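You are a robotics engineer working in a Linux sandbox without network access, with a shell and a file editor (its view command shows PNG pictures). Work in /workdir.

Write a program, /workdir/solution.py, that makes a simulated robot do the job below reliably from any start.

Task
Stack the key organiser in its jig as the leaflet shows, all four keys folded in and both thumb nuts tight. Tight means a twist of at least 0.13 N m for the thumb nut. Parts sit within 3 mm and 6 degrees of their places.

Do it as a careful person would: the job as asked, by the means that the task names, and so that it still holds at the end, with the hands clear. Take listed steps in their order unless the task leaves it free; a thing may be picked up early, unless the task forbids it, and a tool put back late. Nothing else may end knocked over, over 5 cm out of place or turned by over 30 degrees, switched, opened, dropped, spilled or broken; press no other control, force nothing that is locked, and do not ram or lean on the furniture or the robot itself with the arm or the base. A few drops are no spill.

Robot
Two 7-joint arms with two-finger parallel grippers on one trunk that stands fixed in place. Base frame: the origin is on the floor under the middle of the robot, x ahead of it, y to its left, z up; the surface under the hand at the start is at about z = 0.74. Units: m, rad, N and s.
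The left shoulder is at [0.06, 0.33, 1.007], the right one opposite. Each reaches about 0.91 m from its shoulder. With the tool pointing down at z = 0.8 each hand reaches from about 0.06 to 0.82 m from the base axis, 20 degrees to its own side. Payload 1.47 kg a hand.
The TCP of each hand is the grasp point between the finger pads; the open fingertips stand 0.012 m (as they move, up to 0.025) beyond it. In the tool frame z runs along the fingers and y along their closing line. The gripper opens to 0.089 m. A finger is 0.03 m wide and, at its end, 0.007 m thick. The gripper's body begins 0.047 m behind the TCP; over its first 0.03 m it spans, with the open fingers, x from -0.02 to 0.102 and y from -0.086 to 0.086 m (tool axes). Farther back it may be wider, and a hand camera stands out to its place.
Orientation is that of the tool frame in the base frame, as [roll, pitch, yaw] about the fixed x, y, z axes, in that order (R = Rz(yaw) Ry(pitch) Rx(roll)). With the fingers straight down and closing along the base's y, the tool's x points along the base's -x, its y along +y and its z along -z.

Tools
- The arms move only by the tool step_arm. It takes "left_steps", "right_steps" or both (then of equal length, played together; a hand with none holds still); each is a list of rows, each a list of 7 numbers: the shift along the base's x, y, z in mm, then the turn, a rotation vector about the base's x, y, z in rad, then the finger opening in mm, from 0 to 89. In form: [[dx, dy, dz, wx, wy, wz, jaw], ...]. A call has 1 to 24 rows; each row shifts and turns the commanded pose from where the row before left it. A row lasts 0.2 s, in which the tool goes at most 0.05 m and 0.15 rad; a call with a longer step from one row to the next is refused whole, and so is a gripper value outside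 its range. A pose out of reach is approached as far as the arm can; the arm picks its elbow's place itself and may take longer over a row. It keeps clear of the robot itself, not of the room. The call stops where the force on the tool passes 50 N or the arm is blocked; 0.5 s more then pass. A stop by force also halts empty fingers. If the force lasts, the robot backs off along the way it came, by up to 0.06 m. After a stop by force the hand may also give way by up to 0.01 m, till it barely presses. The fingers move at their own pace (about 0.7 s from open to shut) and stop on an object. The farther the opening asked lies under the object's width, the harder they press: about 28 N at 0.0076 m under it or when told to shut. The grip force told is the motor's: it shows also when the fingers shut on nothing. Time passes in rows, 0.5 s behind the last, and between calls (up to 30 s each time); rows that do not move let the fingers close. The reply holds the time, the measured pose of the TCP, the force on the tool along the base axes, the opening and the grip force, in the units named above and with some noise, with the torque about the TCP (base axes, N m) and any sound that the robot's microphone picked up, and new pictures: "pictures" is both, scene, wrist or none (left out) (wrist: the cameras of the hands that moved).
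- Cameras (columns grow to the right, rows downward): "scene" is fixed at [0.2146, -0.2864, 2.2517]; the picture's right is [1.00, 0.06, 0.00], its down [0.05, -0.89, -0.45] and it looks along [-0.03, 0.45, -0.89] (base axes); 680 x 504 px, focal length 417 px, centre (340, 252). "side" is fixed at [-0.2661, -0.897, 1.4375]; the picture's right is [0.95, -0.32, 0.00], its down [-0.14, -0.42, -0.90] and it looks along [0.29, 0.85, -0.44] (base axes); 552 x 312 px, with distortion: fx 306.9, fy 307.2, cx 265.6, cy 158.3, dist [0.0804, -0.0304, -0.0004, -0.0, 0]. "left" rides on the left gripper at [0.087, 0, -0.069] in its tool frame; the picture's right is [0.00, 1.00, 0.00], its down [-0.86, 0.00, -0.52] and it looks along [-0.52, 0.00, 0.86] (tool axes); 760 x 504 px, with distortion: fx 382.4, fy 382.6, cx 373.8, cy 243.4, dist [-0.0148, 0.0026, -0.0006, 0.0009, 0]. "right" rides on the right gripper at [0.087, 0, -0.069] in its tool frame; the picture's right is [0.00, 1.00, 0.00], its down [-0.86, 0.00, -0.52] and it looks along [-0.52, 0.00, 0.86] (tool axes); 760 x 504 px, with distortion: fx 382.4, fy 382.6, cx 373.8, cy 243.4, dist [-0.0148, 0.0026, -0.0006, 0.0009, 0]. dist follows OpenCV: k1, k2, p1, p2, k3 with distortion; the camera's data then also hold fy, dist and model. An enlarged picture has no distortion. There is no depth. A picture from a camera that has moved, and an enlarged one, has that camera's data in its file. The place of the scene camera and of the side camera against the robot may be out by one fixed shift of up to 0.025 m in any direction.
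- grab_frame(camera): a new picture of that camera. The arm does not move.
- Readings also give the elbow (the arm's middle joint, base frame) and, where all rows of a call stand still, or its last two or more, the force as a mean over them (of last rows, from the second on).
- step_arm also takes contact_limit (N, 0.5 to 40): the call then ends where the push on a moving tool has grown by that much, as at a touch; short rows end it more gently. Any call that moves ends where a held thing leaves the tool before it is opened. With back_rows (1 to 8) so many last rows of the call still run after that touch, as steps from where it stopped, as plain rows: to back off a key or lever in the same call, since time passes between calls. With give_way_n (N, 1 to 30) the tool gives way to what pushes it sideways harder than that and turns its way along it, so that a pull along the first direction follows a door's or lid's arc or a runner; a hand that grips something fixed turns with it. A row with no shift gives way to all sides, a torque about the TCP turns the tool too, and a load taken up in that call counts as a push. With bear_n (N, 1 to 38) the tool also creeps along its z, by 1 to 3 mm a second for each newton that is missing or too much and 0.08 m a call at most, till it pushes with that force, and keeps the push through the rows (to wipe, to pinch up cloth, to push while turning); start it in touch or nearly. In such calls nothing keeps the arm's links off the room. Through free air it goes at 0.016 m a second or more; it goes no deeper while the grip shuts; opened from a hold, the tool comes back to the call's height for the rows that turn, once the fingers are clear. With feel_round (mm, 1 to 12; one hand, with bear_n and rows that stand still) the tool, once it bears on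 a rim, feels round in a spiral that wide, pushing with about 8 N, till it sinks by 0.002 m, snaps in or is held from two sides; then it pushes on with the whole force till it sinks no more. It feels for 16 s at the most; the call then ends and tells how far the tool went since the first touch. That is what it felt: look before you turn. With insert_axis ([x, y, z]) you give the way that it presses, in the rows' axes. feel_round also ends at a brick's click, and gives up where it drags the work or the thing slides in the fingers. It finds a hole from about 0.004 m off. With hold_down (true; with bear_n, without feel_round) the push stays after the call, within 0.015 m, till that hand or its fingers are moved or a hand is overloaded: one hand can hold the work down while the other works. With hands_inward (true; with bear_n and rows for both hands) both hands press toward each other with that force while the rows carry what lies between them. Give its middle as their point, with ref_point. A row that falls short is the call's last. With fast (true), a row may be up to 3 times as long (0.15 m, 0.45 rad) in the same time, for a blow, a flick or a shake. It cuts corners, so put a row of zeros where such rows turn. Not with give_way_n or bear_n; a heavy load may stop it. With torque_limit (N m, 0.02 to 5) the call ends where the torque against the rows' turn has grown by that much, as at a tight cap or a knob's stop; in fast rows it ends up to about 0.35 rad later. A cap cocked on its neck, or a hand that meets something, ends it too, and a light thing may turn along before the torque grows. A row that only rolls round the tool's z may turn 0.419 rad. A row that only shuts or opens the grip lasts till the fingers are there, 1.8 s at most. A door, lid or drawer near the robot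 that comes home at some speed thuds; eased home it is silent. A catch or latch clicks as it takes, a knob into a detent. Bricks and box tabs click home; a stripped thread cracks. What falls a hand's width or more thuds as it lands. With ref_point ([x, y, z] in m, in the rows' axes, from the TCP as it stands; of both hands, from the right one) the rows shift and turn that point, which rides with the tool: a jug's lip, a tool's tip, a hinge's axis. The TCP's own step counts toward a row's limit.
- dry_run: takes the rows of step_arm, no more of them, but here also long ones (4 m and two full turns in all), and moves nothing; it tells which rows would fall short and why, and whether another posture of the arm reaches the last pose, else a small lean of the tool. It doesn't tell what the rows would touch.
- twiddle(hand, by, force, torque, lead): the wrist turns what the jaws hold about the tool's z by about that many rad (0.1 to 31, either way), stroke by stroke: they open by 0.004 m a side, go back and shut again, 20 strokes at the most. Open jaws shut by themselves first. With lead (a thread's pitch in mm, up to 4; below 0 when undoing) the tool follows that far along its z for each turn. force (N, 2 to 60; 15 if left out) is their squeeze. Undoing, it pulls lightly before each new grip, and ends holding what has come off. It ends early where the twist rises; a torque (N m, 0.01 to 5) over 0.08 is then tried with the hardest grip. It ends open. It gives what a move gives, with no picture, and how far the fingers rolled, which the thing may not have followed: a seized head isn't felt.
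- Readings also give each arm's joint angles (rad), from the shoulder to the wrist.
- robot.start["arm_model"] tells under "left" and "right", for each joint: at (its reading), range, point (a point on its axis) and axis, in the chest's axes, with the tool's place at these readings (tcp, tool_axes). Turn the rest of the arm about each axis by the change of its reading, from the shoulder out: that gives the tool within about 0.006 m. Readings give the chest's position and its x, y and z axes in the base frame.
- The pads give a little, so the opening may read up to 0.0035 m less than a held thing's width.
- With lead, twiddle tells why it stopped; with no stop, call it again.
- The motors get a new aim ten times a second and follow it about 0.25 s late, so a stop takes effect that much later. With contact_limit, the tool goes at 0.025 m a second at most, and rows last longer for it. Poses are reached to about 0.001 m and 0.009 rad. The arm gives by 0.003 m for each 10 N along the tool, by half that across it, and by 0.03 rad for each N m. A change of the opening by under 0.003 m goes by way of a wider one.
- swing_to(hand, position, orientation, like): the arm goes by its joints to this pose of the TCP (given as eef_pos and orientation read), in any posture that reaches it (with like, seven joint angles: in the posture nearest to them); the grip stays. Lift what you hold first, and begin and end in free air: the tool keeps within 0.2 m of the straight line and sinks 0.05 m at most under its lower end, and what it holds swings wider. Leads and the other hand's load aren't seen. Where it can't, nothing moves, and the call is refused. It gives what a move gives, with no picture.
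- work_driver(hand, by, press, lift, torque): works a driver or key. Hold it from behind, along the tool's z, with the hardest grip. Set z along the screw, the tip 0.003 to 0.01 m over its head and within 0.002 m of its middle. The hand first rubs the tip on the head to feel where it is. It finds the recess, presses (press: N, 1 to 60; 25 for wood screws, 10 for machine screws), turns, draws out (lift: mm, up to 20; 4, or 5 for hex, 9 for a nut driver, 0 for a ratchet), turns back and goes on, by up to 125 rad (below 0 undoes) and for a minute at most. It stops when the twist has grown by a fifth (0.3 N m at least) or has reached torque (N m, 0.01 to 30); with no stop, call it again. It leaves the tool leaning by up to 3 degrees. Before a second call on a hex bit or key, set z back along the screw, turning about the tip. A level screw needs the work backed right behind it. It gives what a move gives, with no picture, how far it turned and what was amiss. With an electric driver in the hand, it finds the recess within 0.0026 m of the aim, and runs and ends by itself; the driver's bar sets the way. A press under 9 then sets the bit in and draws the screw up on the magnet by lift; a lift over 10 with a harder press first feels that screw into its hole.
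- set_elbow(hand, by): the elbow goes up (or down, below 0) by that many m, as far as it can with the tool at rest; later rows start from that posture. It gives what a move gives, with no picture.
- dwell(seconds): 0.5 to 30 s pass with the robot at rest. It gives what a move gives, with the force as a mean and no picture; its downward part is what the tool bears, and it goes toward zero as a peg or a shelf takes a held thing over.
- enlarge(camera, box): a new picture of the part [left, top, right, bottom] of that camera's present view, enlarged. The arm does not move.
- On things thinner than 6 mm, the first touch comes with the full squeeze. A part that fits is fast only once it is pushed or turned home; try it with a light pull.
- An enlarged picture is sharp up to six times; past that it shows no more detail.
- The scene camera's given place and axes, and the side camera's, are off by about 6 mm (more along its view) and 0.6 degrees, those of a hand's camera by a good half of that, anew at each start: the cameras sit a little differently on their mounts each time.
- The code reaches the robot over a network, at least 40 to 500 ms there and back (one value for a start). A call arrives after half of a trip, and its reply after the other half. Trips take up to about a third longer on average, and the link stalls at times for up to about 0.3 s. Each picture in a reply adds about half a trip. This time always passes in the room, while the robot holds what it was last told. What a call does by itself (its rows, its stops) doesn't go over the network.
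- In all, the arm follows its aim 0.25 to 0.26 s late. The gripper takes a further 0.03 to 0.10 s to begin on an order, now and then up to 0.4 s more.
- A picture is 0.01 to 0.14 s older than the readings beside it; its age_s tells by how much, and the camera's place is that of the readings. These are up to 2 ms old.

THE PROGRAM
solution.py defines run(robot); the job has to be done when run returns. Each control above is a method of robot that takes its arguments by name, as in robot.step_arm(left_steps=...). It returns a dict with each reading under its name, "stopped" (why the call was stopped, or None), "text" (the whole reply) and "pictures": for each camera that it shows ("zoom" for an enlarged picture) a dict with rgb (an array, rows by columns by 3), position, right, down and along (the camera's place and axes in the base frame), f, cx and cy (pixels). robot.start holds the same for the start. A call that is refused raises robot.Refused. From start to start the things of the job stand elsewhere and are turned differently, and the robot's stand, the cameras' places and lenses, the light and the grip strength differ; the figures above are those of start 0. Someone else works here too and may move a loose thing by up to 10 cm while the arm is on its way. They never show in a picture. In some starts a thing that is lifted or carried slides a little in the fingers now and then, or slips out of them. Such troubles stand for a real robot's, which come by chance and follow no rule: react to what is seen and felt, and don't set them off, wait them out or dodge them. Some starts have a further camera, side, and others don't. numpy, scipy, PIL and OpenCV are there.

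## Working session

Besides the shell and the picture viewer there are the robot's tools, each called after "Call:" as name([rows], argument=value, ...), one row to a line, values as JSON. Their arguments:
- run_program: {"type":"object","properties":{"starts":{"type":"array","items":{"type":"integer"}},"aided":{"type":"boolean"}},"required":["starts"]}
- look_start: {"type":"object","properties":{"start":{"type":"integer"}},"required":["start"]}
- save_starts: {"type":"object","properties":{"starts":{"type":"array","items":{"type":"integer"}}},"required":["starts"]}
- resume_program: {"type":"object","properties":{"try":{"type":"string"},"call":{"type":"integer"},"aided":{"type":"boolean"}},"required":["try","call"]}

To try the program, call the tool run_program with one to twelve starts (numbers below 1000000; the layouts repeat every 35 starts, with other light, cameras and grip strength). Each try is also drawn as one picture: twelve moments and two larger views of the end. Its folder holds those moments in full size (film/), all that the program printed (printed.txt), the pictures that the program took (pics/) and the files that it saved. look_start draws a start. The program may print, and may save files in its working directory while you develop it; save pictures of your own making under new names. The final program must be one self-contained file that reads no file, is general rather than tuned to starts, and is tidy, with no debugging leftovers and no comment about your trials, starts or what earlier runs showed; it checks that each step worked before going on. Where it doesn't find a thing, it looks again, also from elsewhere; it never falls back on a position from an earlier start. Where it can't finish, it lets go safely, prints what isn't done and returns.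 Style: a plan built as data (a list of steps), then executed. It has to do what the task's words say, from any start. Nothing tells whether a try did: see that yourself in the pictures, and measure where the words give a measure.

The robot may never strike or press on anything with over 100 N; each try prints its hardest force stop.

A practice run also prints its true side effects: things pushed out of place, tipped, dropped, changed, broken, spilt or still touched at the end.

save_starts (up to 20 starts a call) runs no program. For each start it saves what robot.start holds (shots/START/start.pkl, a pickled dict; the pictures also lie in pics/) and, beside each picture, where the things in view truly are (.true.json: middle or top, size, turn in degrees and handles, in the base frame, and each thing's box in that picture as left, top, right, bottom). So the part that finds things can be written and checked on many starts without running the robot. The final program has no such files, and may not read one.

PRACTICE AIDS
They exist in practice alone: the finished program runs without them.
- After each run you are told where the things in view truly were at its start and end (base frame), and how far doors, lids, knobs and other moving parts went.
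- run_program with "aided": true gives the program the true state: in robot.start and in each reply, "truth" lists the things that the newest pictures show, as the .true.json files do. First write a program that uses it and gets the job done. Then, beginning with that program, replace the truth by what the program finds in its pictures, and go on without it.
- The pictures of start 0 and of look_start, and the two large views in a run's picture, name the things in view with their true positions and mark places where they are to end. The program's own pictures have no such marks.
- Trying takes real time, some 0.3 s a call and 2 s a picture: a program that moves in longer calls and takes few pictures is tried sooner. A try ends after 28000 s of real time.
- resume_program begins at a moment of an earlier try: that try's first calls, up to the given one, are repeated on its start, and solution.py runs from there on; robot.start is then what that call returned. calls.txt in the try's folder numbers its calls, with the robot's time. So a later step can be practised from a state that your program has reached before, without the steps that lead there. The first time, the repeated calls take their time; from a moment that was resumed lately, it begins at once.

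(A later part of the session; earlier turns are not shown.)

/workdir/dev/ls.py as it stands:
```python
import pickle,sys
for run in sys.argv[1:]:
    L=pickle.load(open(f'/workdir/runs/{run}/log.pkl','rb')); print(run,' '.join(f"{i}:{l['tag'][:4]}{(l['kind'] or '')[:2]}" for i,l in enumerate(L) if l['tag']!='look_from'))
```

```bash
cd /workdir
head -75 runs/019_start105/printed.txt | cut -c1-220; echo ======; head -32 runs/019_start96/printed.txt | cut -c1-220
```

```text
  79 find_parts [680.   64.9 740. ] h90 s0 | thu[605  34 740] thu[735  59 740] top[ 731 -146  756] blu[672 270 756] yel[533 277 756] gre[625 273 756] red[580 275 756] spa[ 480 -100  761] spa[849 203 744]
  121 pick l red key c0.3 direct slant0 held[-0.4  0.  -0.7] gap21.9 roll93
  127 see_held [-0.7  0.  -0.8] h0 s0
  132 insert True [0.1 0.2 1.1] F[0.9, 0.7, 0.8]
  137 on_post [-0.   0.4  0. ] h0 s0
  155 pick l blue key c0.3 direct slant0 held[-0.2  0.  -1.3] gap21.8 roll92
  167 see_held [ 0.7  0.  -4.2] h0 s1
  178 feel 12.7
  184 feel -0.4
  189 see_held [ 0.6  0.  -4.2] h0 s1
  198 feel 21.6
  205 feel -0.3
  209 see_held [ 0.6  0.  -4.2] h0 s1
  220 feel 20.8
  226 feel -0.6
  228 insert False [ 1.7  1.2 30.8] F[-0.1, -0.3, 0.0]
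  240 set_down [594.8  79.  740. ] h90 s0
  262 pick l blue key c0.2 direct slant0 held[-0.   0.   0.4] gap22.1 roll114
  267 see_held [0.3 0.  0.4] h-180 s0
  278 feel 14.5
  278 insert True [-0.3  0.5  0.9] F[0.4, 0.3, 1.1]
  283 on_post [-0.   0.4  0. ] h0 s0
While trying to put a spacer on the left post: the spacer is not where it was seen.
  317 find_parts [680.   64.9 740. ] h90 s0 | spa[ 677 -113  756] spa[ 674 -173  756] thu[550  34 740] thu[735  59 740] yel[534 277 756] gre[626 273 756] top[ 738 -144  740]
  351 pick r spacer c1.3 direct slant12 held[-0.7  0.   1. ] gap18.1 roll179
  357 see_held [-0.3  0.   1.2] h-180 s12
  363 insert True [0.5 0.2 1.3] F[0.2, 0.4, -0.3]
  368 on_post [0. 0. 0.] h0 s0
  384 pick r spacer c0.1 direct slant4 held[-0.5  0.   0.8] gap19.3 roll185
  390 see_held [-2.5  0.  -1.1] h-180 s4
  397 insert True [ 0.1 -0.2  2.7] F[2.1, 0.6, 1.1]
  401 on_post [-0.   0.4  0. ] h0 s0
  419 set_jaw 7.6 z759.6 s0.2
  439 pick l yellow key c0.3 direct slant0 held[ 0.3  0.  -0.7] gap22.0 roll93
  445 see_held [ 0.1  0.  -0.8] h-0 s0
  450 insert True [-0.5  0.5 -0. ] F[1.5, -0.2, 1.1]
  455 on_post [-0.4  0.4  0. ] h0 s0
  471 pick l green key c0.3 direct slant0 held[ 0.1  0.  -0.5] gap22.0 roll92
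  481 see_held [ 0.1  0.  -0.5] h0 s0
  493 feel 6.8
  493 insert True [0.5 1.  0.2] F[1.3, -0.7, 0.8]
  497 on_post [-0.   0.8  0. ] h0 s0
  509 set_jaw 7.5 z759.9 s0.4
While trying to put the top bar on both posts: no top bar is seen where a hand can take it.
  543 find_parts [680.   64.9 740. ] h90 s0 | thu[735  59 740] thu[550  35 740] top[ 731 -145  756]
  586 pick r top bar c1.3 direct slant9 held[ 0.8  0.  -2.6] gap22.0 roll108
  592 see_held [ 0.9  0.  -2.5] h0 s9
  596 insert True [ 0.3 -0.2 -0.4] F[0.1, -0.5, 1.5]
  601 on_post [ 0.4 -0.4  0. ] h0 s0
  628 pick l thumb nut c0.0 direct slant0 held[-0.2  0.   1.5] gap16.7 roll181
While trying to start a nut on the left post: stopped in row 9 (left hand): the held thing left the tool; the commanded pose is now the measured one.
  660 find_parts [680.   64.9 740. ] h90 s0 | thu[615  74 740] thu[735  59 740]
  692 pick l thumb nut c0.0 direct slant0 held[0.1 0.  1.7] gap16.7 roll185
  698 see_held [0.4 0.  1.2] h-180 s5
  703 insert True [-0.2  0.6  5. ] F[0.7, 0.2, 0.3]
  742 turn_nut False rolled 12.008 [46.  -3.1 43.3] s4.7 None
  747 on_post [0.4 0.4 7. ] h0 s10
  803 YAW red41 gre139
  803 turn_nut False rolled 10.123 [46.7 -2.8 36.5] s0.8 the grip shut on nothing
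  805 turn_nut False rolled 0.0 [46.7 -2.8 36.5] s0.8 the jaws are shut, and hold nothing
  808 turn_nut False rolled 0.0 [46.7 -2.8 36.5] s0.8 the jaws are shut, and hold nothing
  810 turn_nut False rolled 0.0 [46.7 -2.8 36.5] s0.8 the jaws are shut, and hold nothing
  821 turn_nut False rolled 0.0 [44.7  0.3 37.2] s0.2 the jaws are shut, and hold nothing
  823 turn_nut False rolled 0.0 [44.7  0.3 37.2] s0.2 the jaws are shut, and hold nothing
  825 turn_nut False rolled 0.0 [44.7  0.3 37.2] s0.2 the jaws are shut, and hold nothing
  828 turn_nut False rolled 0.0 [44.7  0.3 37.2] s0.2 the jaws are shut, and hold nothing
  838 turn_nut False rolled 0.0 [45.5 -0.  37.1] s0.3 the jaws are shut, and hold nothing
  841 turn_nut False rolled 0.0 [45.5 -0.  37.1] s0.3 the jaws are shut, and hold nothing
  843 turn_nut False rolled 0.0 [45.5 -0.  37.1] s0.3 the jaws are shut, and hold nothing
  846 turn_nut False rolled 0.0 [45.5 -0.  37.1] s0.3 the jaws are shut, and hold nothing
  860 turn_nut False rolled 0.0 [45.5 -0.3 36.9] s0.2 the jaws are shut, and hold nothing
  862 turn_nut False rolled 0.0 [45.5 -0.3 36.9] s0.2 the jaws are shut, and hold nothing
  865 turn_nut False rolled 0.0 [45.4 -0.3 36.9] s0.2 the jaws are shut, and hold nothing
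  867 turn_nut False rolled 0.0 [45.5 -0.3 36.9] s0.2 the jaws are shut, and hold nothing
  880 turn_nut False rolled 0.0 [45.5  0.2 36.9] s0.3 the jaws are shut, and hold nothing
======
  72 find_parts [730.1  14.9 740. ] h90 s0 | spa[ 677 -163  756] spa[ 676 -223  756] blu[735 206 756] thu[ 880 -191  740] yel[597 214 756] top[ 732 -194  756] thu[ 597 -189  748] gre[689 209 756] red[643 211 756]
  114 pick l red key c1.0 direct slant4 held[-0.   0.  -0.1] gap22.1 roll98
  120 see_held [-0.   0.  -0.2] h-0 s4
  129 insert True [0.5 0.1 1. ] F[-0.6, -0.2, 0.4]
  134 on_post [ 0.  -0.4  0. ] h-0 s0
  149 approach c7.3 [735.2 206.2 756. ] h-93 s0
  157 pick l blue key c7.3 direct slant24 held[-8.1  0.   0.8] gap21.9 roll277
  168 see_held [-7.8  0.   0.9] h-180 s24
  192 feel 21.1
  192 insert True [-0.1  0.2  2.1] F[1.1, 1.2, 6.3]
  199 settle astray
  200 on_post [-0.4  0.4  0. ] h-0 s0
While trying to put a spacer on the left post: the spacer is not in the fingers.
  262 find_parts [730.1  14.9 740. ] h90 s0 | spa[ 680 -173  756] spa[ 696 -234  748] yel[597 213 756] top[ 736 -203  756] gre[690 208 756] LY[ 769 -289  748] LY[ 811 -290  740]
While trying to put a spacer on the left post: the spacer is not in the fingers.
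  330 find_parts [730.1  14.9 740. ] h90 s0 | spa[ 686 -157  756] spa[ 698 -226  748] thu[ 880 -190  740] thu[ 606 -187  748] gre[689 208 756] top[ 740 -195  756] yel[ 840 -451  748]
While trying to put a spacer on the left post: the spacer is not in the fingers.
  400 find_parts [730.1  14.9 740. ] h90 s0 | spa[ 704 -135  748] spa[ 701 -233  748] thu[ 880 -191  740] yel[597 214 756] top[ 743 -202  756] thu[ 609 -191  748] gre[689 208 756]
  432 approach c5.9 [ 704.5 -135.8  748. ] h90 s0
  439 pick r spacer c5.9 direct slant12 held[-0.3  0.   1.1] gap19.4 roll287
While trying to put a spacer on the left post: stopped in row 7 (right hand): the held thing left the tool; the commanded pose is now the measured one.
  475 find_parts [730.1  14.9 740. ] h90 s0 | spa[ 700 -100  740] spa[ 701 -232  748] yel[597 213 756] gre[689 208 756] top[ 747 -205  740] LY[ 855 -292  740] LY[ 815 -290  740]
  505 approach c111.9 [ 699.4 -232.9  744. ] h90 s1
While trying to put a spacer on the left post: the fingers met something over the spacer.
  544 find_parts [730.1  14.9 740. ] h90 s0 | spa[ 700 -101  740] spa[ 701 -233  748] thu[ 880 -190  740] thu[ 610 -191  748] gre[689 208 756] top[ 743 -202  756] yel[ 841 -451  748]
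  578 approach c9.0 [ 700.1 -100.4  740. ] h90 s0
  586 pick r spacer c9.0 VIA slant0 held[0.  0.  0.4] gap18.4 roll170
  598 set_down [644.8  15.3 740. ] h-140 s0
While trying to put a spacer on the left post: the spacer is not in the fingers.
  653 find_parts [730.1  14.9 740. ] h90 s0 | spa[ 701 -232  748] thu[ 880 -191  740] thu[ 610 -191  748] top[ 743 -202  756] yel[597 214 756] gre[689 209 756] spa[888 166 740]
  692 approach c108.6 [ 699.9 -233.7  744.2] h90 s3
While trying to put a spacer on the left post: the fingers met something over the spacer.
```

```bash
cd /workdir; head -75 runs/019_start113/printed.txt | cut -c1-220; echo ======; head -32 runs/019_start110/printed.txt | cut -c1-220; for r in 105 113 110 96; do python3 dev/ls.py 019_start$r; done
```

```text
  26 settle astray
  35 settle astray
  53 settle astray
  59 settle astray
  65 settle astray
  81 find_parts [730.   14.9 740. ] h90 s0 | spa[ 673 -158  756] spa[ 677 -218  756] thu[797 -87 740] thu[ 576 -152  748] yel[590 174 756] blu[727 193 756] gre[681 186 756] top[ 731 -183  756] red[636 180 756]
  124 pick l red key c1.1 direct slant4 held[ 2.4  0.  -1. ] gap22.1 roll111
  127 settle astray
  130 settle astray
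  132 see_held [ 2.4  0.  -1. ] h0 s4
  154 feel 2.1
  154 insert True [ 1.1 -0.4  1.9] F[2.0, 1.2, 1.5]
  160 on_post [-0.  -1.2  0. ] h0 s0
  175 approach c8.3 [727.4 193.  756. ] h-82 s0
  184 pick l blue key c8.3 direct slant21 held[-7.5  0.   0.7] gap21.9 roll289
  197 see_held [-8.4  0.   0.2] h-179 s21
  206 insert True [0.2 0.2 1.9] F[-0.1, -0.4, -0.5]
  211 on_post [0. 0. 0.] h0 s0
  231 pick l spacer c2.2 direct slant16 held[-0.4  0.  -0.5] gap20.3 roll179
  235 settle astray
  239 see_held [ 0.   0.  -0.3] h-180 s16
  245 insert True [-0.  -0.7  2.8] F[1.4, -0.4, 1.3]
  249 on_post [0. 0. 0.] h0 s0
  259 settle astray
  264 settle astray
While trying to put a spacer on the right post: the spacer is askew in the fingers.
  286 settle astray
  297 settle astray
  305 settle astray
  313 settle astray
  319 settle astray
  322 find_parts [730.   14.9 740. ] h90 s0 | spa[ 678 -221  756] thu[ 575 -158  748] thu[798 -87 740] yel[590 174 756] top[ 732 -185  752] gre[682 186 756]
While trying to put a spacer on the right post: the spacer is askew in the fingers.
  360 settle astray
  366 settle astray
  386 settle astray
  393 settle astray
  395 find_parts [730.   14.9 740. ] h90 s0 | spa[ 678 -221  756] thu[797 -87 740] top[ 730 -185  756] gre[682 186 756] yel[590 174 756] LY[ 832 -450  743]
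  433 pick r spacer c0.7 direct slant9 held[ 0.1  0.  -0.1] gap20.2 roll140
  437 settle astray
  441 see_held [1.1 0.  0.2] h180 s9
  450 insert True [ 0.4 -0.3  1.4] F[0.2, -0.4, 1.0]
  455 on_post [ 0.8 -0.4  0. ] h0 s0
  468 settle astray
  478 set_jaw 0.0 z761.8 s6.4
  480 YAW red98
  482 YAW red89
  482 set_jaw 0.0 z761.8 s6.4
  483 YAW red98
  485 YAW red89
  485 set_jaw 0.0 z762.0 s6.5
  486 YAW red101
  489 YAW red85
  489 set_jaw 0.1 z761.5 s6.4
  491 YAW red88
  506 home_in [ 0.4 -1.2]
  507 YAW red84
  507 set_jaw 0.2 z761.7 s6.2
  509 YAW red68 blu94
  511 YAW red82 blu91
  511 set_jaw 0.1 z761.5 s6.3
  512 YAW red66 blu94
  514 YAW red81 blu86
  514 set_jaw 0.0 z761.5 s6.1
  516 YAW red63 blu89
  518 YAW red79 blu86
  518 set_jaw 0.0 z761.4 s6.4
  520 YAW red66 blu91
  529 YAW red82 blu87
  529 set_jaw 0.0 z761.4 s6.3
  530 YAW red61 blu91
  533 YAW red70 blu89
  533 set_jaw 0.1 z760.8 s6.5
  534 YAW red58 blu97
  536 YAW red69 blu90
======
  67 find_parts [680.2 -34.9 740. ] h90 s0 | spa[ 687 -199  756] spa[ 681 -258  756] thu[614 -54 740] thu[718  43 740] blu[686 199 756] top[ 740 -234  756] yel[549 182 756] gre[640 193 756] red[595 188 756]
  91 settle astray
  115 pick l red key c0.3 direct slant2 held[-0.5  0.  -0.5] gap22.0 roll112
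  122 see_held [-0.5  0.  -0.5] h-0 s2
  128 insert True [ 0.6 -0.4  0.7] F[-0.5, 0.9, 0.4]
  132 on_post [-0.  -0.4  0. ] h0 s0
  150 pick l blue key c2.3 direct slant12 held[-3.7  0.   1. ] gap22.0 roll288
  160 see_held [-4.   0.   0.9] h180 s12
  167 insert True [-0.1  0.1  1.1] F[0.7, -0.1, -0.3]
  171 on_post [ 0. -0.  0.] h0 s0
While trying to put a spacer on the left post: the spacer is not in the fingers.
  205 settle astray
  217 settle astray
  228 find_parts [680.2 -34.9 740. ] h90 s0 | spa[ 688 -190  756] spa[ 682 -257  756] thu[614 -54 740] yel[549 182 756] gre[641 193 756] thu[718  43 740] top[ 743 -232  751]
  260 pick r spacer c0.1 direct slant4 held[-0.4  0.   0.9] gap18.7 roll177
  266 see_held [-1.2  0.  -1. ] h-180 s4
  271 insert True [-0.1 -0.3  2.2] F[1.2, 0.3, 0.4]
  275 on_post [ 0.4 -0.4  0. ] h0 s0
  291 pick r spacer c0.1 direct slant0 held[-0.3  0.   0.8] gap18.7 roll142
  296 see_held [-0.2  0.   0.8] h180 s0
  314 feel 17.8
  314 insert True [-0.8  0.4 -0. ] F[-0.8, -0.5, 2.4]
  318 on_post [-1.2  0.8  0. ] h0 s0
  326 set_jaw 7.6 z759.8 s0.4
  358 pick l yellow key c0.3 direct slant2 held[-0.   0.  -0.8] gap22.0 roll113
  365 see_held [ 0.   0.  -0.8] h0 s2
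  371 feel 16.0
  371 insert True [-0.1  0.7 -0.2] F[-0.3, 0.8, -0.3]
  376 on_post [-0.4  0.8  0. ] h0 s0
  395 pick l green key c1.9 direct slant12 held[0.2 0.  0.4] gap22.1 roll290
  406 see_held [0.2 0.  0.4] h-180 s12
  412 insert True [0.7 0.2 0.1] F[-0.4, 0.0, 0.3]
019_start105 9:apprre 10:apprre 11:see_re 12:on_pre 13:apprbl 14:apprbl 15:see_bl 16:see_bl 17:see_bl 18:apprbl 19:apprbl 20:see_bl 21:on_pbl 22:apprsp 27:apprsp 28:apprsp 29:see_sp 30:on_psp 31:apprsp 32:apprsp 33:see_sp 34:on_psp 35:apprye 36:apprye 37:see_ye 38:on_pye 39:apprgr 40:apprgr 41:see_gr 42:on_pgr 47:apprto 48:apprto 49:see_to 50:on_pto 51:apprth 52:apprth 57:apprth 58:apprth 59:see_th 60:on_pth
019_start113 9:apprre 10:apprre 11:see_re 12:on_pre 13:apprbl 14:apprbl 15:see_bl 16:on_pbl 17:apprsp 18:apprsp 19:see_sp 20:on_psp 21:apprsp 22:apprsp 27:apprsp 28:apprsp 33:apprsp 34:apprsp 35:see_sp 36:on_psp
019_start110 9:apprre 10:apprre 11:see_re 12:on_pre 13:apprbl 14:apprbl 15:see_bl 16:on_pbl 17:apprsp 18:apprsp 23:apprsp 24:apprsp 25:see_sp 26:on_psp 27:apprsp 28:apprsp 29:see_sp 30:on_psp 31:apprye 32:apprye 33:see_ye 34:on_pye 35:apprgr 36:apprgr 37:see_gr 38:on_pgr 39:apprto 40:apprto 41:see_to 42:on_pto 43:apprth 44:apprth 45:see_th 46:on_pth 47:on_pth 48:apprth 49:apprth 50:apprth 51:apprth 52:see_th 53:on_pth 54:on_pth 55:on_pth
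019_start96 9:apprre 10:apprre 11:see_re 12:on_pre 13:apprbl 14:apprbl 15:see_bl 16:on_pbl 17:apprsp 18:apprsp 23:apprsp 24:apprsp 29:apprsp 30:apprsp 35:apprsp 36:apprsp 41:apprsp 42:apprsp 47:apprsp 48:apprsp 49:apprsp 50:apprsp 55:apprsp 56:apprsp
```

```bash
cd /workdir; ls; ls src dev; wc -l src/*
```

```text
dev
pics
runs
shots
solution.py
src
start0
dev:
ba.py
build.py
data.py
ed.py
exp_head.py
exp_nut.py
exp_over.py
exp_stack.py
exp_tw.py
fit0.py
lib0.py
ls.py
mont.py
mount0.pkl
rp.py
sheet_left0.png
sheet_left1.png
sheet_left2.png
sheet_right0.png
sheet_right1.png
sheet_right2.png
sheet_scene0.png
sheet_scene1.png
sheet_scene2.png
src_v1
summ.py
t_aim.py
t_bias.py
t_cal.py
t_close.py
t_col.py
t_dbg.py
t_err.py
t_geo.py
t_jig.py
t_map.py
t_model.py
t_onpost.py
t_plan.py
t_post.py
t_real.py
t_show.py
t_sur.py
t_yaw.py
tail.py
truth.py
v.png
v0.png
v1.png
v2.png
x_fine.py

src:
a_geometry.py
b_camera.py
c_hand.py
d_find.py
e_bench.py
f_grip.py
g_job.py
   64 src/a_geometry.py
  255 src/b_camera.py
  152 src/c_hand.py
  211 src/d_find.py
  138 src/e_bench.py
  102 src/f_grip.py
  367 src/g_job.py
 1289 total
```

```bash
cd /workdir; cat src/a_geometry.py src/b_camera.py
```

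```text
"""Stacks the key organiser in its jig. Lengths are in mm, poses are 4 x 4 frames."""
import itertools
from dataclasses import dataclass, field

import cv2
import numpy as np
from scipy import ndimage
from scipy.optimize import least_squares
from scipy.spatial.transform import Rotation

DEG = np.pi / 180


# ---------------------------------------------------------------- geometry

def shift(x=0.0, y=0.0, z=0.0):
    pose = np.eye(4)
    pose[:3, 3] = x, y, z
    return pose


def turn(x=0.0, y=0.0, z=0.0):
    pose = np.eye(4)
    pose[:3, :3] = cv2.Rodrigues(np.array([x, y, z], float))[0]
    return pose


def inverse(pose):
    return np.linalg.inv(pose)


def carry(pose, points):
    """Points given in a frame (or in a stack of frames), in that frame's parent."""
    return np.asarray(points) @ np.swapaxes(pose[..., :3, :3], -1, -2) + pose[..., None, :3, 3]


def place_of(pose):
    return pose[..., :3, 3]


def heading(pose):
    return np.arctan2(pose[..., 1, 0], pose[..., 0, 0])


def slant(pose):
    return np.arccos(np.clip(abs(pose[..., 2, 2]), 0, 1))


def wrap(angle):
    return (angle + np.pi) % (2 * np.pi) - np.pi


def turn_between(first, second):
    return Rotation.from_matrix(second[:3, :3] @ first[:3, :3].T).as_rotvec()


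def distance(first, second):
    return np.linalg.norm(place_of(first) - place_of(second), axis=-1)


def raised(pose, height):
    return shift(z=height) @ pose


# ---------------------------------------------------------------- shapes

TABLE, BOARD, RIB = 740.0, 748.0, 756.0     # heights of what a part may lie on
JIG_TOP, POST_TOP, POST_SPAN = 757.0, 783.0, 45.0


def rim(length, width, radius, z, x=0.0, lower=False, step=1.5):
    """Samples of a level edge round a rounded box: place, tangent and the side it is seen from."""
    angles = (np.arange(4)[:, None] + np.linspace(0, 1, 9)).ravel() * np.pi / 2
    corners = np.repeat([[1, 1], [-1, 1], [-1, -1], [1, -1]], 9, axis=0)
    ring = corners * [length / 2 - radius, width / 2 - radius] + radius * np.c_[np.cos(angles), np.sin(angles)]
    ring, angles = np.vstack([ring, ring[:1]]), np.r_[angles, 2 * np.pi]
    run = np.r_[0, np.cumsum(np.linalg.norm(np.diff(ring, axis=0), axis=1) + 1e-9)]
    at = np.linspace(0, run[-1], max(16, int(run[-1] / step)), endpoint=False)
    px, py, out = (np.interp(at, run, values) for values in (ring[:, 0] + x, ring[:, 1], angles))
    zero = np.zeros_like(px)
    facing = np.c_[np.cos(out), np.sin(out), zero] if lower else np.c_[zero, zero, zero + 1]
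    return np.stack([np.c_[px, py, zero + z], np.c_[-np.sin(out), np.cos(out), zero], facing], axis=1)


def slab(length, width, radius, height, bevel=0.3, step=1.5):
    return np.vstack([rim(length - 2 * bevel, width - 2 * bevel, radius - bevel, height - bevel, step=step),
                      rim(length, width, radius, bevel, lower=True, step=step)])


def hole(diameter, z, x=0.0):
    return rim(diameter, diameter, diameter / 2, z, x)


def blade():
    sides = rim(30, 7.7, 0.1, 3.2, x=24.5)
    return sides[(abs(sides[:, 1, 0]) > 0.99) & (sides[:, 0, 0] > 13)]


def spots(radius, z, xs=(0.0,)):
    angles = np.arange(16) * np.pi / 8
    return np.vstack([np.c_[x + radius * np.cos(angles), radius * np.sin(angles), np.full(16, z)] for x in xs])


@dataclass(eq=False)
class Kind:
    """A kind of part. Its frame lies on its underside, in its hole (the bar's: between its holes)."""
    name: str
    width: float
    height: float
    extent: tuple                           # from where to where it reaches along its x
    edges: np.ndarray
    face: np.ndarray                        # points on its coloured top
    hue: tuple                              # middle and half range, degrees
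    saturation: tuple
    symmetry: int                           # 1: has a way round; 2: two alike; 0: round
    depth: float                            # how far the fingertips go beneath its underside
    drop: float = 1.0                       # how far it may fall to its seat


def key_kind(colour, hue, saturation):
    edges = np.vstack([rim(21.9, 21.8, 6, 3.4, x=0.85), rim(22, 22, 6.5, -0.7, x=0.85, lower=True), hole(5.7, 3.6), blade()])
    return Kind(colour + " key", 22, 5, (-10, 42), edges, spots(7, 5), hue, saturation, 1, 0.7)


def lying_nut_edges():
    parts = []
    for side in (1, -1):
        face = np.vstack([rim(17.4, 17.4, 8.7, 4.7), rim(17.4, 17.4, 8.7, 4.7, lower=True), hole(6, 5)])
        face = face @ turn(y=side * 90 * DEG)[:3, :3].T
        face[:, 0, 2] += 8.7
        parts.append(face)
    flanks = rim(10, 17.6, 0.1, 8.7)
    return np.vstack(parts + [flanks[abs(flanks[:, 1, 0]) > 0.99]])


RED_KEY = key_kind("red", (4, 10), (0.3, 1))
BLUE_KEY = key_kind("blue", (220, 25), (0.3, 1))
YELLOW_KEY = key_kind("yellow", (52, 9), (0.35, 1))
GREEN_KEY = key_kind("green", (125, 35), (0.2, 1))
KEYS = RED_KEY, BLUE_KEY, YELLOW_KEY, GREEN_KEY
SPACER = Kind("spacer", 20, 3, (-10, 10), np.vstack([rim(20, 20, 10, 2.4), rim(20, 20, 10, 0.4, lower=True), hole(5.7, 2.3)]),
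              spots(6.5, 3), (0, 360), (0, 0.22), 0, 1.0, 5.5)
TOP_BAR = Kind("top bar", 22, 4, (-56, 56),
               np.vstack([rim(111.6, 21.9, 6.3, 3.5, step=3), rim(112, 22, 6.5, 0.2, lower=True, step=3),
                          hole(5.9, 3.4, -45), hole(5.9, 3.4, 45)]),
               spots(7, 4, (-45, -22, 0, 22, 45)), (20, 8), (0.35, 1), 2, 2.0)
NUT = Kind("thumb nut", 18, 10, (-9, 9), np.vstack([rim(18.3, 18.3, 9.15, 9.05), rim(18, 18, 9, 0, lower=True), hole(5.55, 8.8)]),
           spots(6, 10), (52, 13.5), (0.25, 1), 0, -2.0)
LYING_NUT = Kind("thumb nut", 18, 17.4, (-5, 5), lying_nut_edges(), spots(3.5, 16.5), NUT.hue, NUT.saturation, 2, -4.0)
JIG_EDGES = np.vstack([slab(170, 54, 4.5, JIG_TOP - TABLE, step=3), rim(113, 23, 0.5, JIG_TOP - TABLE, step=3)])

LEAFLET_WIDTH, LEAFLET_LENGTH, LEAFLET_SLOPE = 420, 328, 54 * DEG       # its frame is in the middle of its foot
LEAFLET_EDGES = (rim(LEAFLET_WIDTH, LEAFLET_LENGTH, 0.5, 0, step=6) - [[0, LEAFLET_LENGTH / 2, 0], [0] * 3, [0] * 3]
                 ) @ turn(x=LEAFLET_SLOPE)[:3, :3]
LEAFLET_EDGES = LEAFLET_EDGES[LEAFLET_EDGES[:, 0, 2] < 60]


# ---------------------------------------------------------------- cameras

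MOUNT = shift(87, 0, -69 - 24.7) @ turn(y=-31.1 * DEG) @ turn(z=90 * DEG)


@dataclass
class Lens:
    """What is known of a hand camera: where it sits, and the colour that it gives the table."""
    mount: np.ndarray = field(default_factory=MOUNT.copy)
    grey: np.ndarray = None


def sample(image, pixels):
    """The image's values at an array of pixel places; zero outside."""
    flat = pixels.reshape(-1, 2).astype(np.float32)
    padded = np.vstack([flat, np.zeros((-len(flat) % 1024, 2), np.float32)]).reshape(-1, 1024, 2)
    values = cv2.remap(image, padded, None, cv2.INTER_LINEAR)
    return values.reshape(-1, *image.shape[2:])[:len(flat)].reshape(pixels.shape[:-1] + image.shape[2:])


class View:
    """A picture of a hand camera with the pose that the hand had."""

    def __init__(self, picture, pose, gap, lens):
        self.rgb = np.asarray(picture["rgb"], np.float32)
        self.pose, self.lens = pose, lens
        self.focal = np.array([picture["f"], picture.get("fy", picture["f"])])
        self.centre = np.array([picture["cx"], picture["cy"]]) - 0.5
        self.distortion = picture.get("dist", [0.0] * 5)
        self.clear = self.past_fingers(gap)
        smooth = cv2.GaussianBlur(self.rgb, (0, 0), 0.8)
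        level = 8 * (cv2.GaussianBlur(self.rgb.max(axis=2), (0, 0), 6)[..., None] + 15)
        across, down = (cv2.Sobel(smooth, cv2.CV_32F, *way) / level for way in ((1, 0), (0, 1)))
        self.tensor = np.dstack([(a * b).sum(axis=2) for a, b in ((across, across), (across, down), (down, down))])

    @property
    def camera(self):
        return self.pose @ self.lens.mount

    def project(self, points):
        seen = (points - place_of(self.camera)) @ self.camera[:3, :3]
        depth = np.maximum(seen[..., 2], 1e-3)
        x, y = np.clip(seen[..., 0] / depth, -2, 2), np.clip(seen[..., 1] / depth, -2, 2)
        k1, k2, p1, p2, k3 = self.distortion
        r2 = x * x + y * y
        gain = 1 + r2 * (k1 + r2 * (k2 + r2 * k3))
        bent = np.stack([x * gain + 2 * p1 * x * y + p2 * (r2 + 2 * x * x),
                         y * gain + 2 * p2 * x * y + p1 * (r2 + 2 * y * y)], axis=-1)
        return bent * self.focal + self.centre

    def past_fingers(self, gap):
        """One where the picture shows the room, zero at its border and on the fingers."""
        clear = np.zeros(self.rgb.shape[:2], np.float32)
        clear[3:-3, 3:-3] = 1
        half, drawn_back = gap / 2, shift(z=-12.5 * (gap / 89) ** 3.5)
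        links = [(16, half - 0.5, half + 9, 1, -20), (17, half - 0.5, half + 15, -14, -50), (22, half + 2, half + 26, -36, -58),
                 (24, 8, 66, -66, -74)]
        for side in (1, -1):
            boxes = [np.array(list(itertools.product((-x, x), (side * inner, side * outer), (low, high))), float)
                     for x, inner, outer, low, high in links]
            for solid in (boxes[0], boxes[1], np.vstack(boxes[2:])):
                pixels = self.project(carry(self.pose @ drawn_back, solid)).round().astype(np.int32)
                cv2.fillConvexPoly(clear, cv2.convexHull(pixels), 0)
        return clear

    def colours(self, points):
        """Hue (degrees), saturation and brightness (the table's is one) at points, and which are in sight."""
        pixels = self.project(points)
        grey = np.full(3, 150.0) if self.lens.grey is None else self.lens.grey
        rgb = (sample(self.rgb, pixels) / grey).astype(np.float32)
        hsv = cv2.cvtColor(rgb.reshape(1, -1, 3), cv2.COLOR_RGB2HSV).reshape(rgb.shape)
        hsv[..., 0] -= 14 * (hsv[..., 1] - 0.6)             # warm colours turn yellower as they deepen in shade
        return hsv, sample(self.clear, pixels) > 0.5

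    def sharpness(self, pixels, normals):
        """How steeply the colour changes along the normals."""
        xx, xy, yy = np.moveaxis(sample(self.tensor, pixels), -1, 0)
        nx, ny = normals[..., 0], normals[..., 1]
        return np.sqrt(np.maximum(xx * nx * nx + 2 * xy * nx * ny + yy * ny * ny, 0))

    def trace(self, edges, poses):
        """Where the edges fall in the picture: pixels, normals, and whether each is in sight."""
        points = carry(poses, edges[:, 0])
        pixels = self.project(points)
        along = self.project(carry(poses, edges[:, 0] + 0.1 * edges[:, 1])) - pixels
        normals = along[..., ::-1] * [1, -1] / (np.linalg.norm(along, axis=-1, keepdims=True) + 1e-9)
        facing = edges[:, 2] @ np.swapaxes(poses[..., :3, :3], -1, -2)
        ray = place_of(self.camera) - points
        faces = np.sum(facing * ray, axis=-1) > 0.15 * np.linalg.norm(ray, axis=-1)
        return pixels, normals, faces & (sample(self.clear, pixels) > 0.5)


# ---------------------------------------------------------------- fitting shapes to pictures

FAINT = 0.04                                # the sharpness of an edge that is just seen


def agreement(views, edges, poses):
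    """For each pose, the share of the shape's edges that the pictures show (0 to 1)."""
    total = count = 0
    for view in views:
        pixels, normals, seen = view.trace(edges, poses)
        across = view.sharpness(pixels, normals)
        clean = np.maximum(across - view.sharpness(pixels, normals[..., ::-1] * [1, -1]), 0)
        total = total + np.sum(seen * clean / (clean + FAINT), axis=-1)
        count = count + np.maximum(seen.sum(axis=-1), 0.3 * len(edges))
    return total / count


def find_edges(view, edges, pose, reach):
    """The picture's edges nearest to the shape's: shape points, pixels, normals, weights."""
    pixels, normals, seen = view.trace(edges, pose)
    pixels, normals, points = pixels[seen], normals[seen], edges[seen, 0]
    if not len(points):
        return points, pixels, normals, np.zeros(0)
    steps = np.arange(-reach - 1, reach + 1.1)
    profile = view.sharpness(pixels[:, None] + steps[:, None] * normals[:, None], normals[:, None])
    before, here, after = profile[:, :-2], profile[:, 1:-1], profile[:, 2:]
    merit = here * (here >= before) * (here >= after) * np.exp(-0.5 * (steps[1:-1] / reach) ** 2)
    row, best = np.arange(len(points)), merit.argmax(axis=1)
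    a, b, c = before[row, best], here[row, best], after[row, best]
    offset = steps[best + 1] + np.clip(0.5 * (a - c) / np.minimum(a - 2 * b + c, -1e-9), -0.5, 0.5)
    return points, pixels + offset[:, None] * normals, normals, (merit[row, best] > 0) * b * b / (b * b + FAINT ** 2)


def adjust(views, edges, pose_for, spread, starts=None, reaches=(3, 2, 2)):
    """Fits the unknowns of pose_for, which are about zero within spread, to the pictures' edges."""
    spread = np.asarray(spread, float)
    unknowns = np.zeros(len(spread))
    for reach in reaches:
        poses = starts or [pose_for(unknowns * spread)] * len(views)
        found = [find_edges(view, edges, pose, reach) for view, pose in zip(views, poses)]

        def misfit(scaled):
            pose = pose_for(scaled * spread)
            gaps = [weights * np.sum((view.project(carry(pose, points)) - pixels) * normals, axis=1)
                    for view, (points, pixels, normals, weights) in zip(views, found)]
            gaps = np.concatenate(gaps)
            return np.r_[gaps / (1 + (gaps / 0.7) ** 2) ** 0.25, 2 * scaled]

        unknowns, starts = least_squares(misfit, unknowns, max_nfev=25, xtol=1e-4).x, None
    return pose_for(unknowns * spread)


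def nudged(pose, by):
    """The pose shifted and turned along its own axes."""
    return pose @ shift(*by[:3]) @ turn(*by[3:6])


def spread_round(pose, span, step, yaws=(0.0,), lifts=(0.0,)):
    """A stack of poses on a grid round a pose."""
    steps = np.arange(-round(span / step), round(span / step) + 1) * step
    offsets = np.array(list(itertools.product(steps, steps, lifts)))
    poses = np.repeat([pose @ turn(z=yaw) for yaw in yaws], len(offsets), axis=0)
    poses[:, :3, 3] += np.tile(offsets, (len(yaws), 1))
    return poses


def best_of(views, edges, poses):
    return poses[np.argmax(agreement(views, edges, poses))]
```

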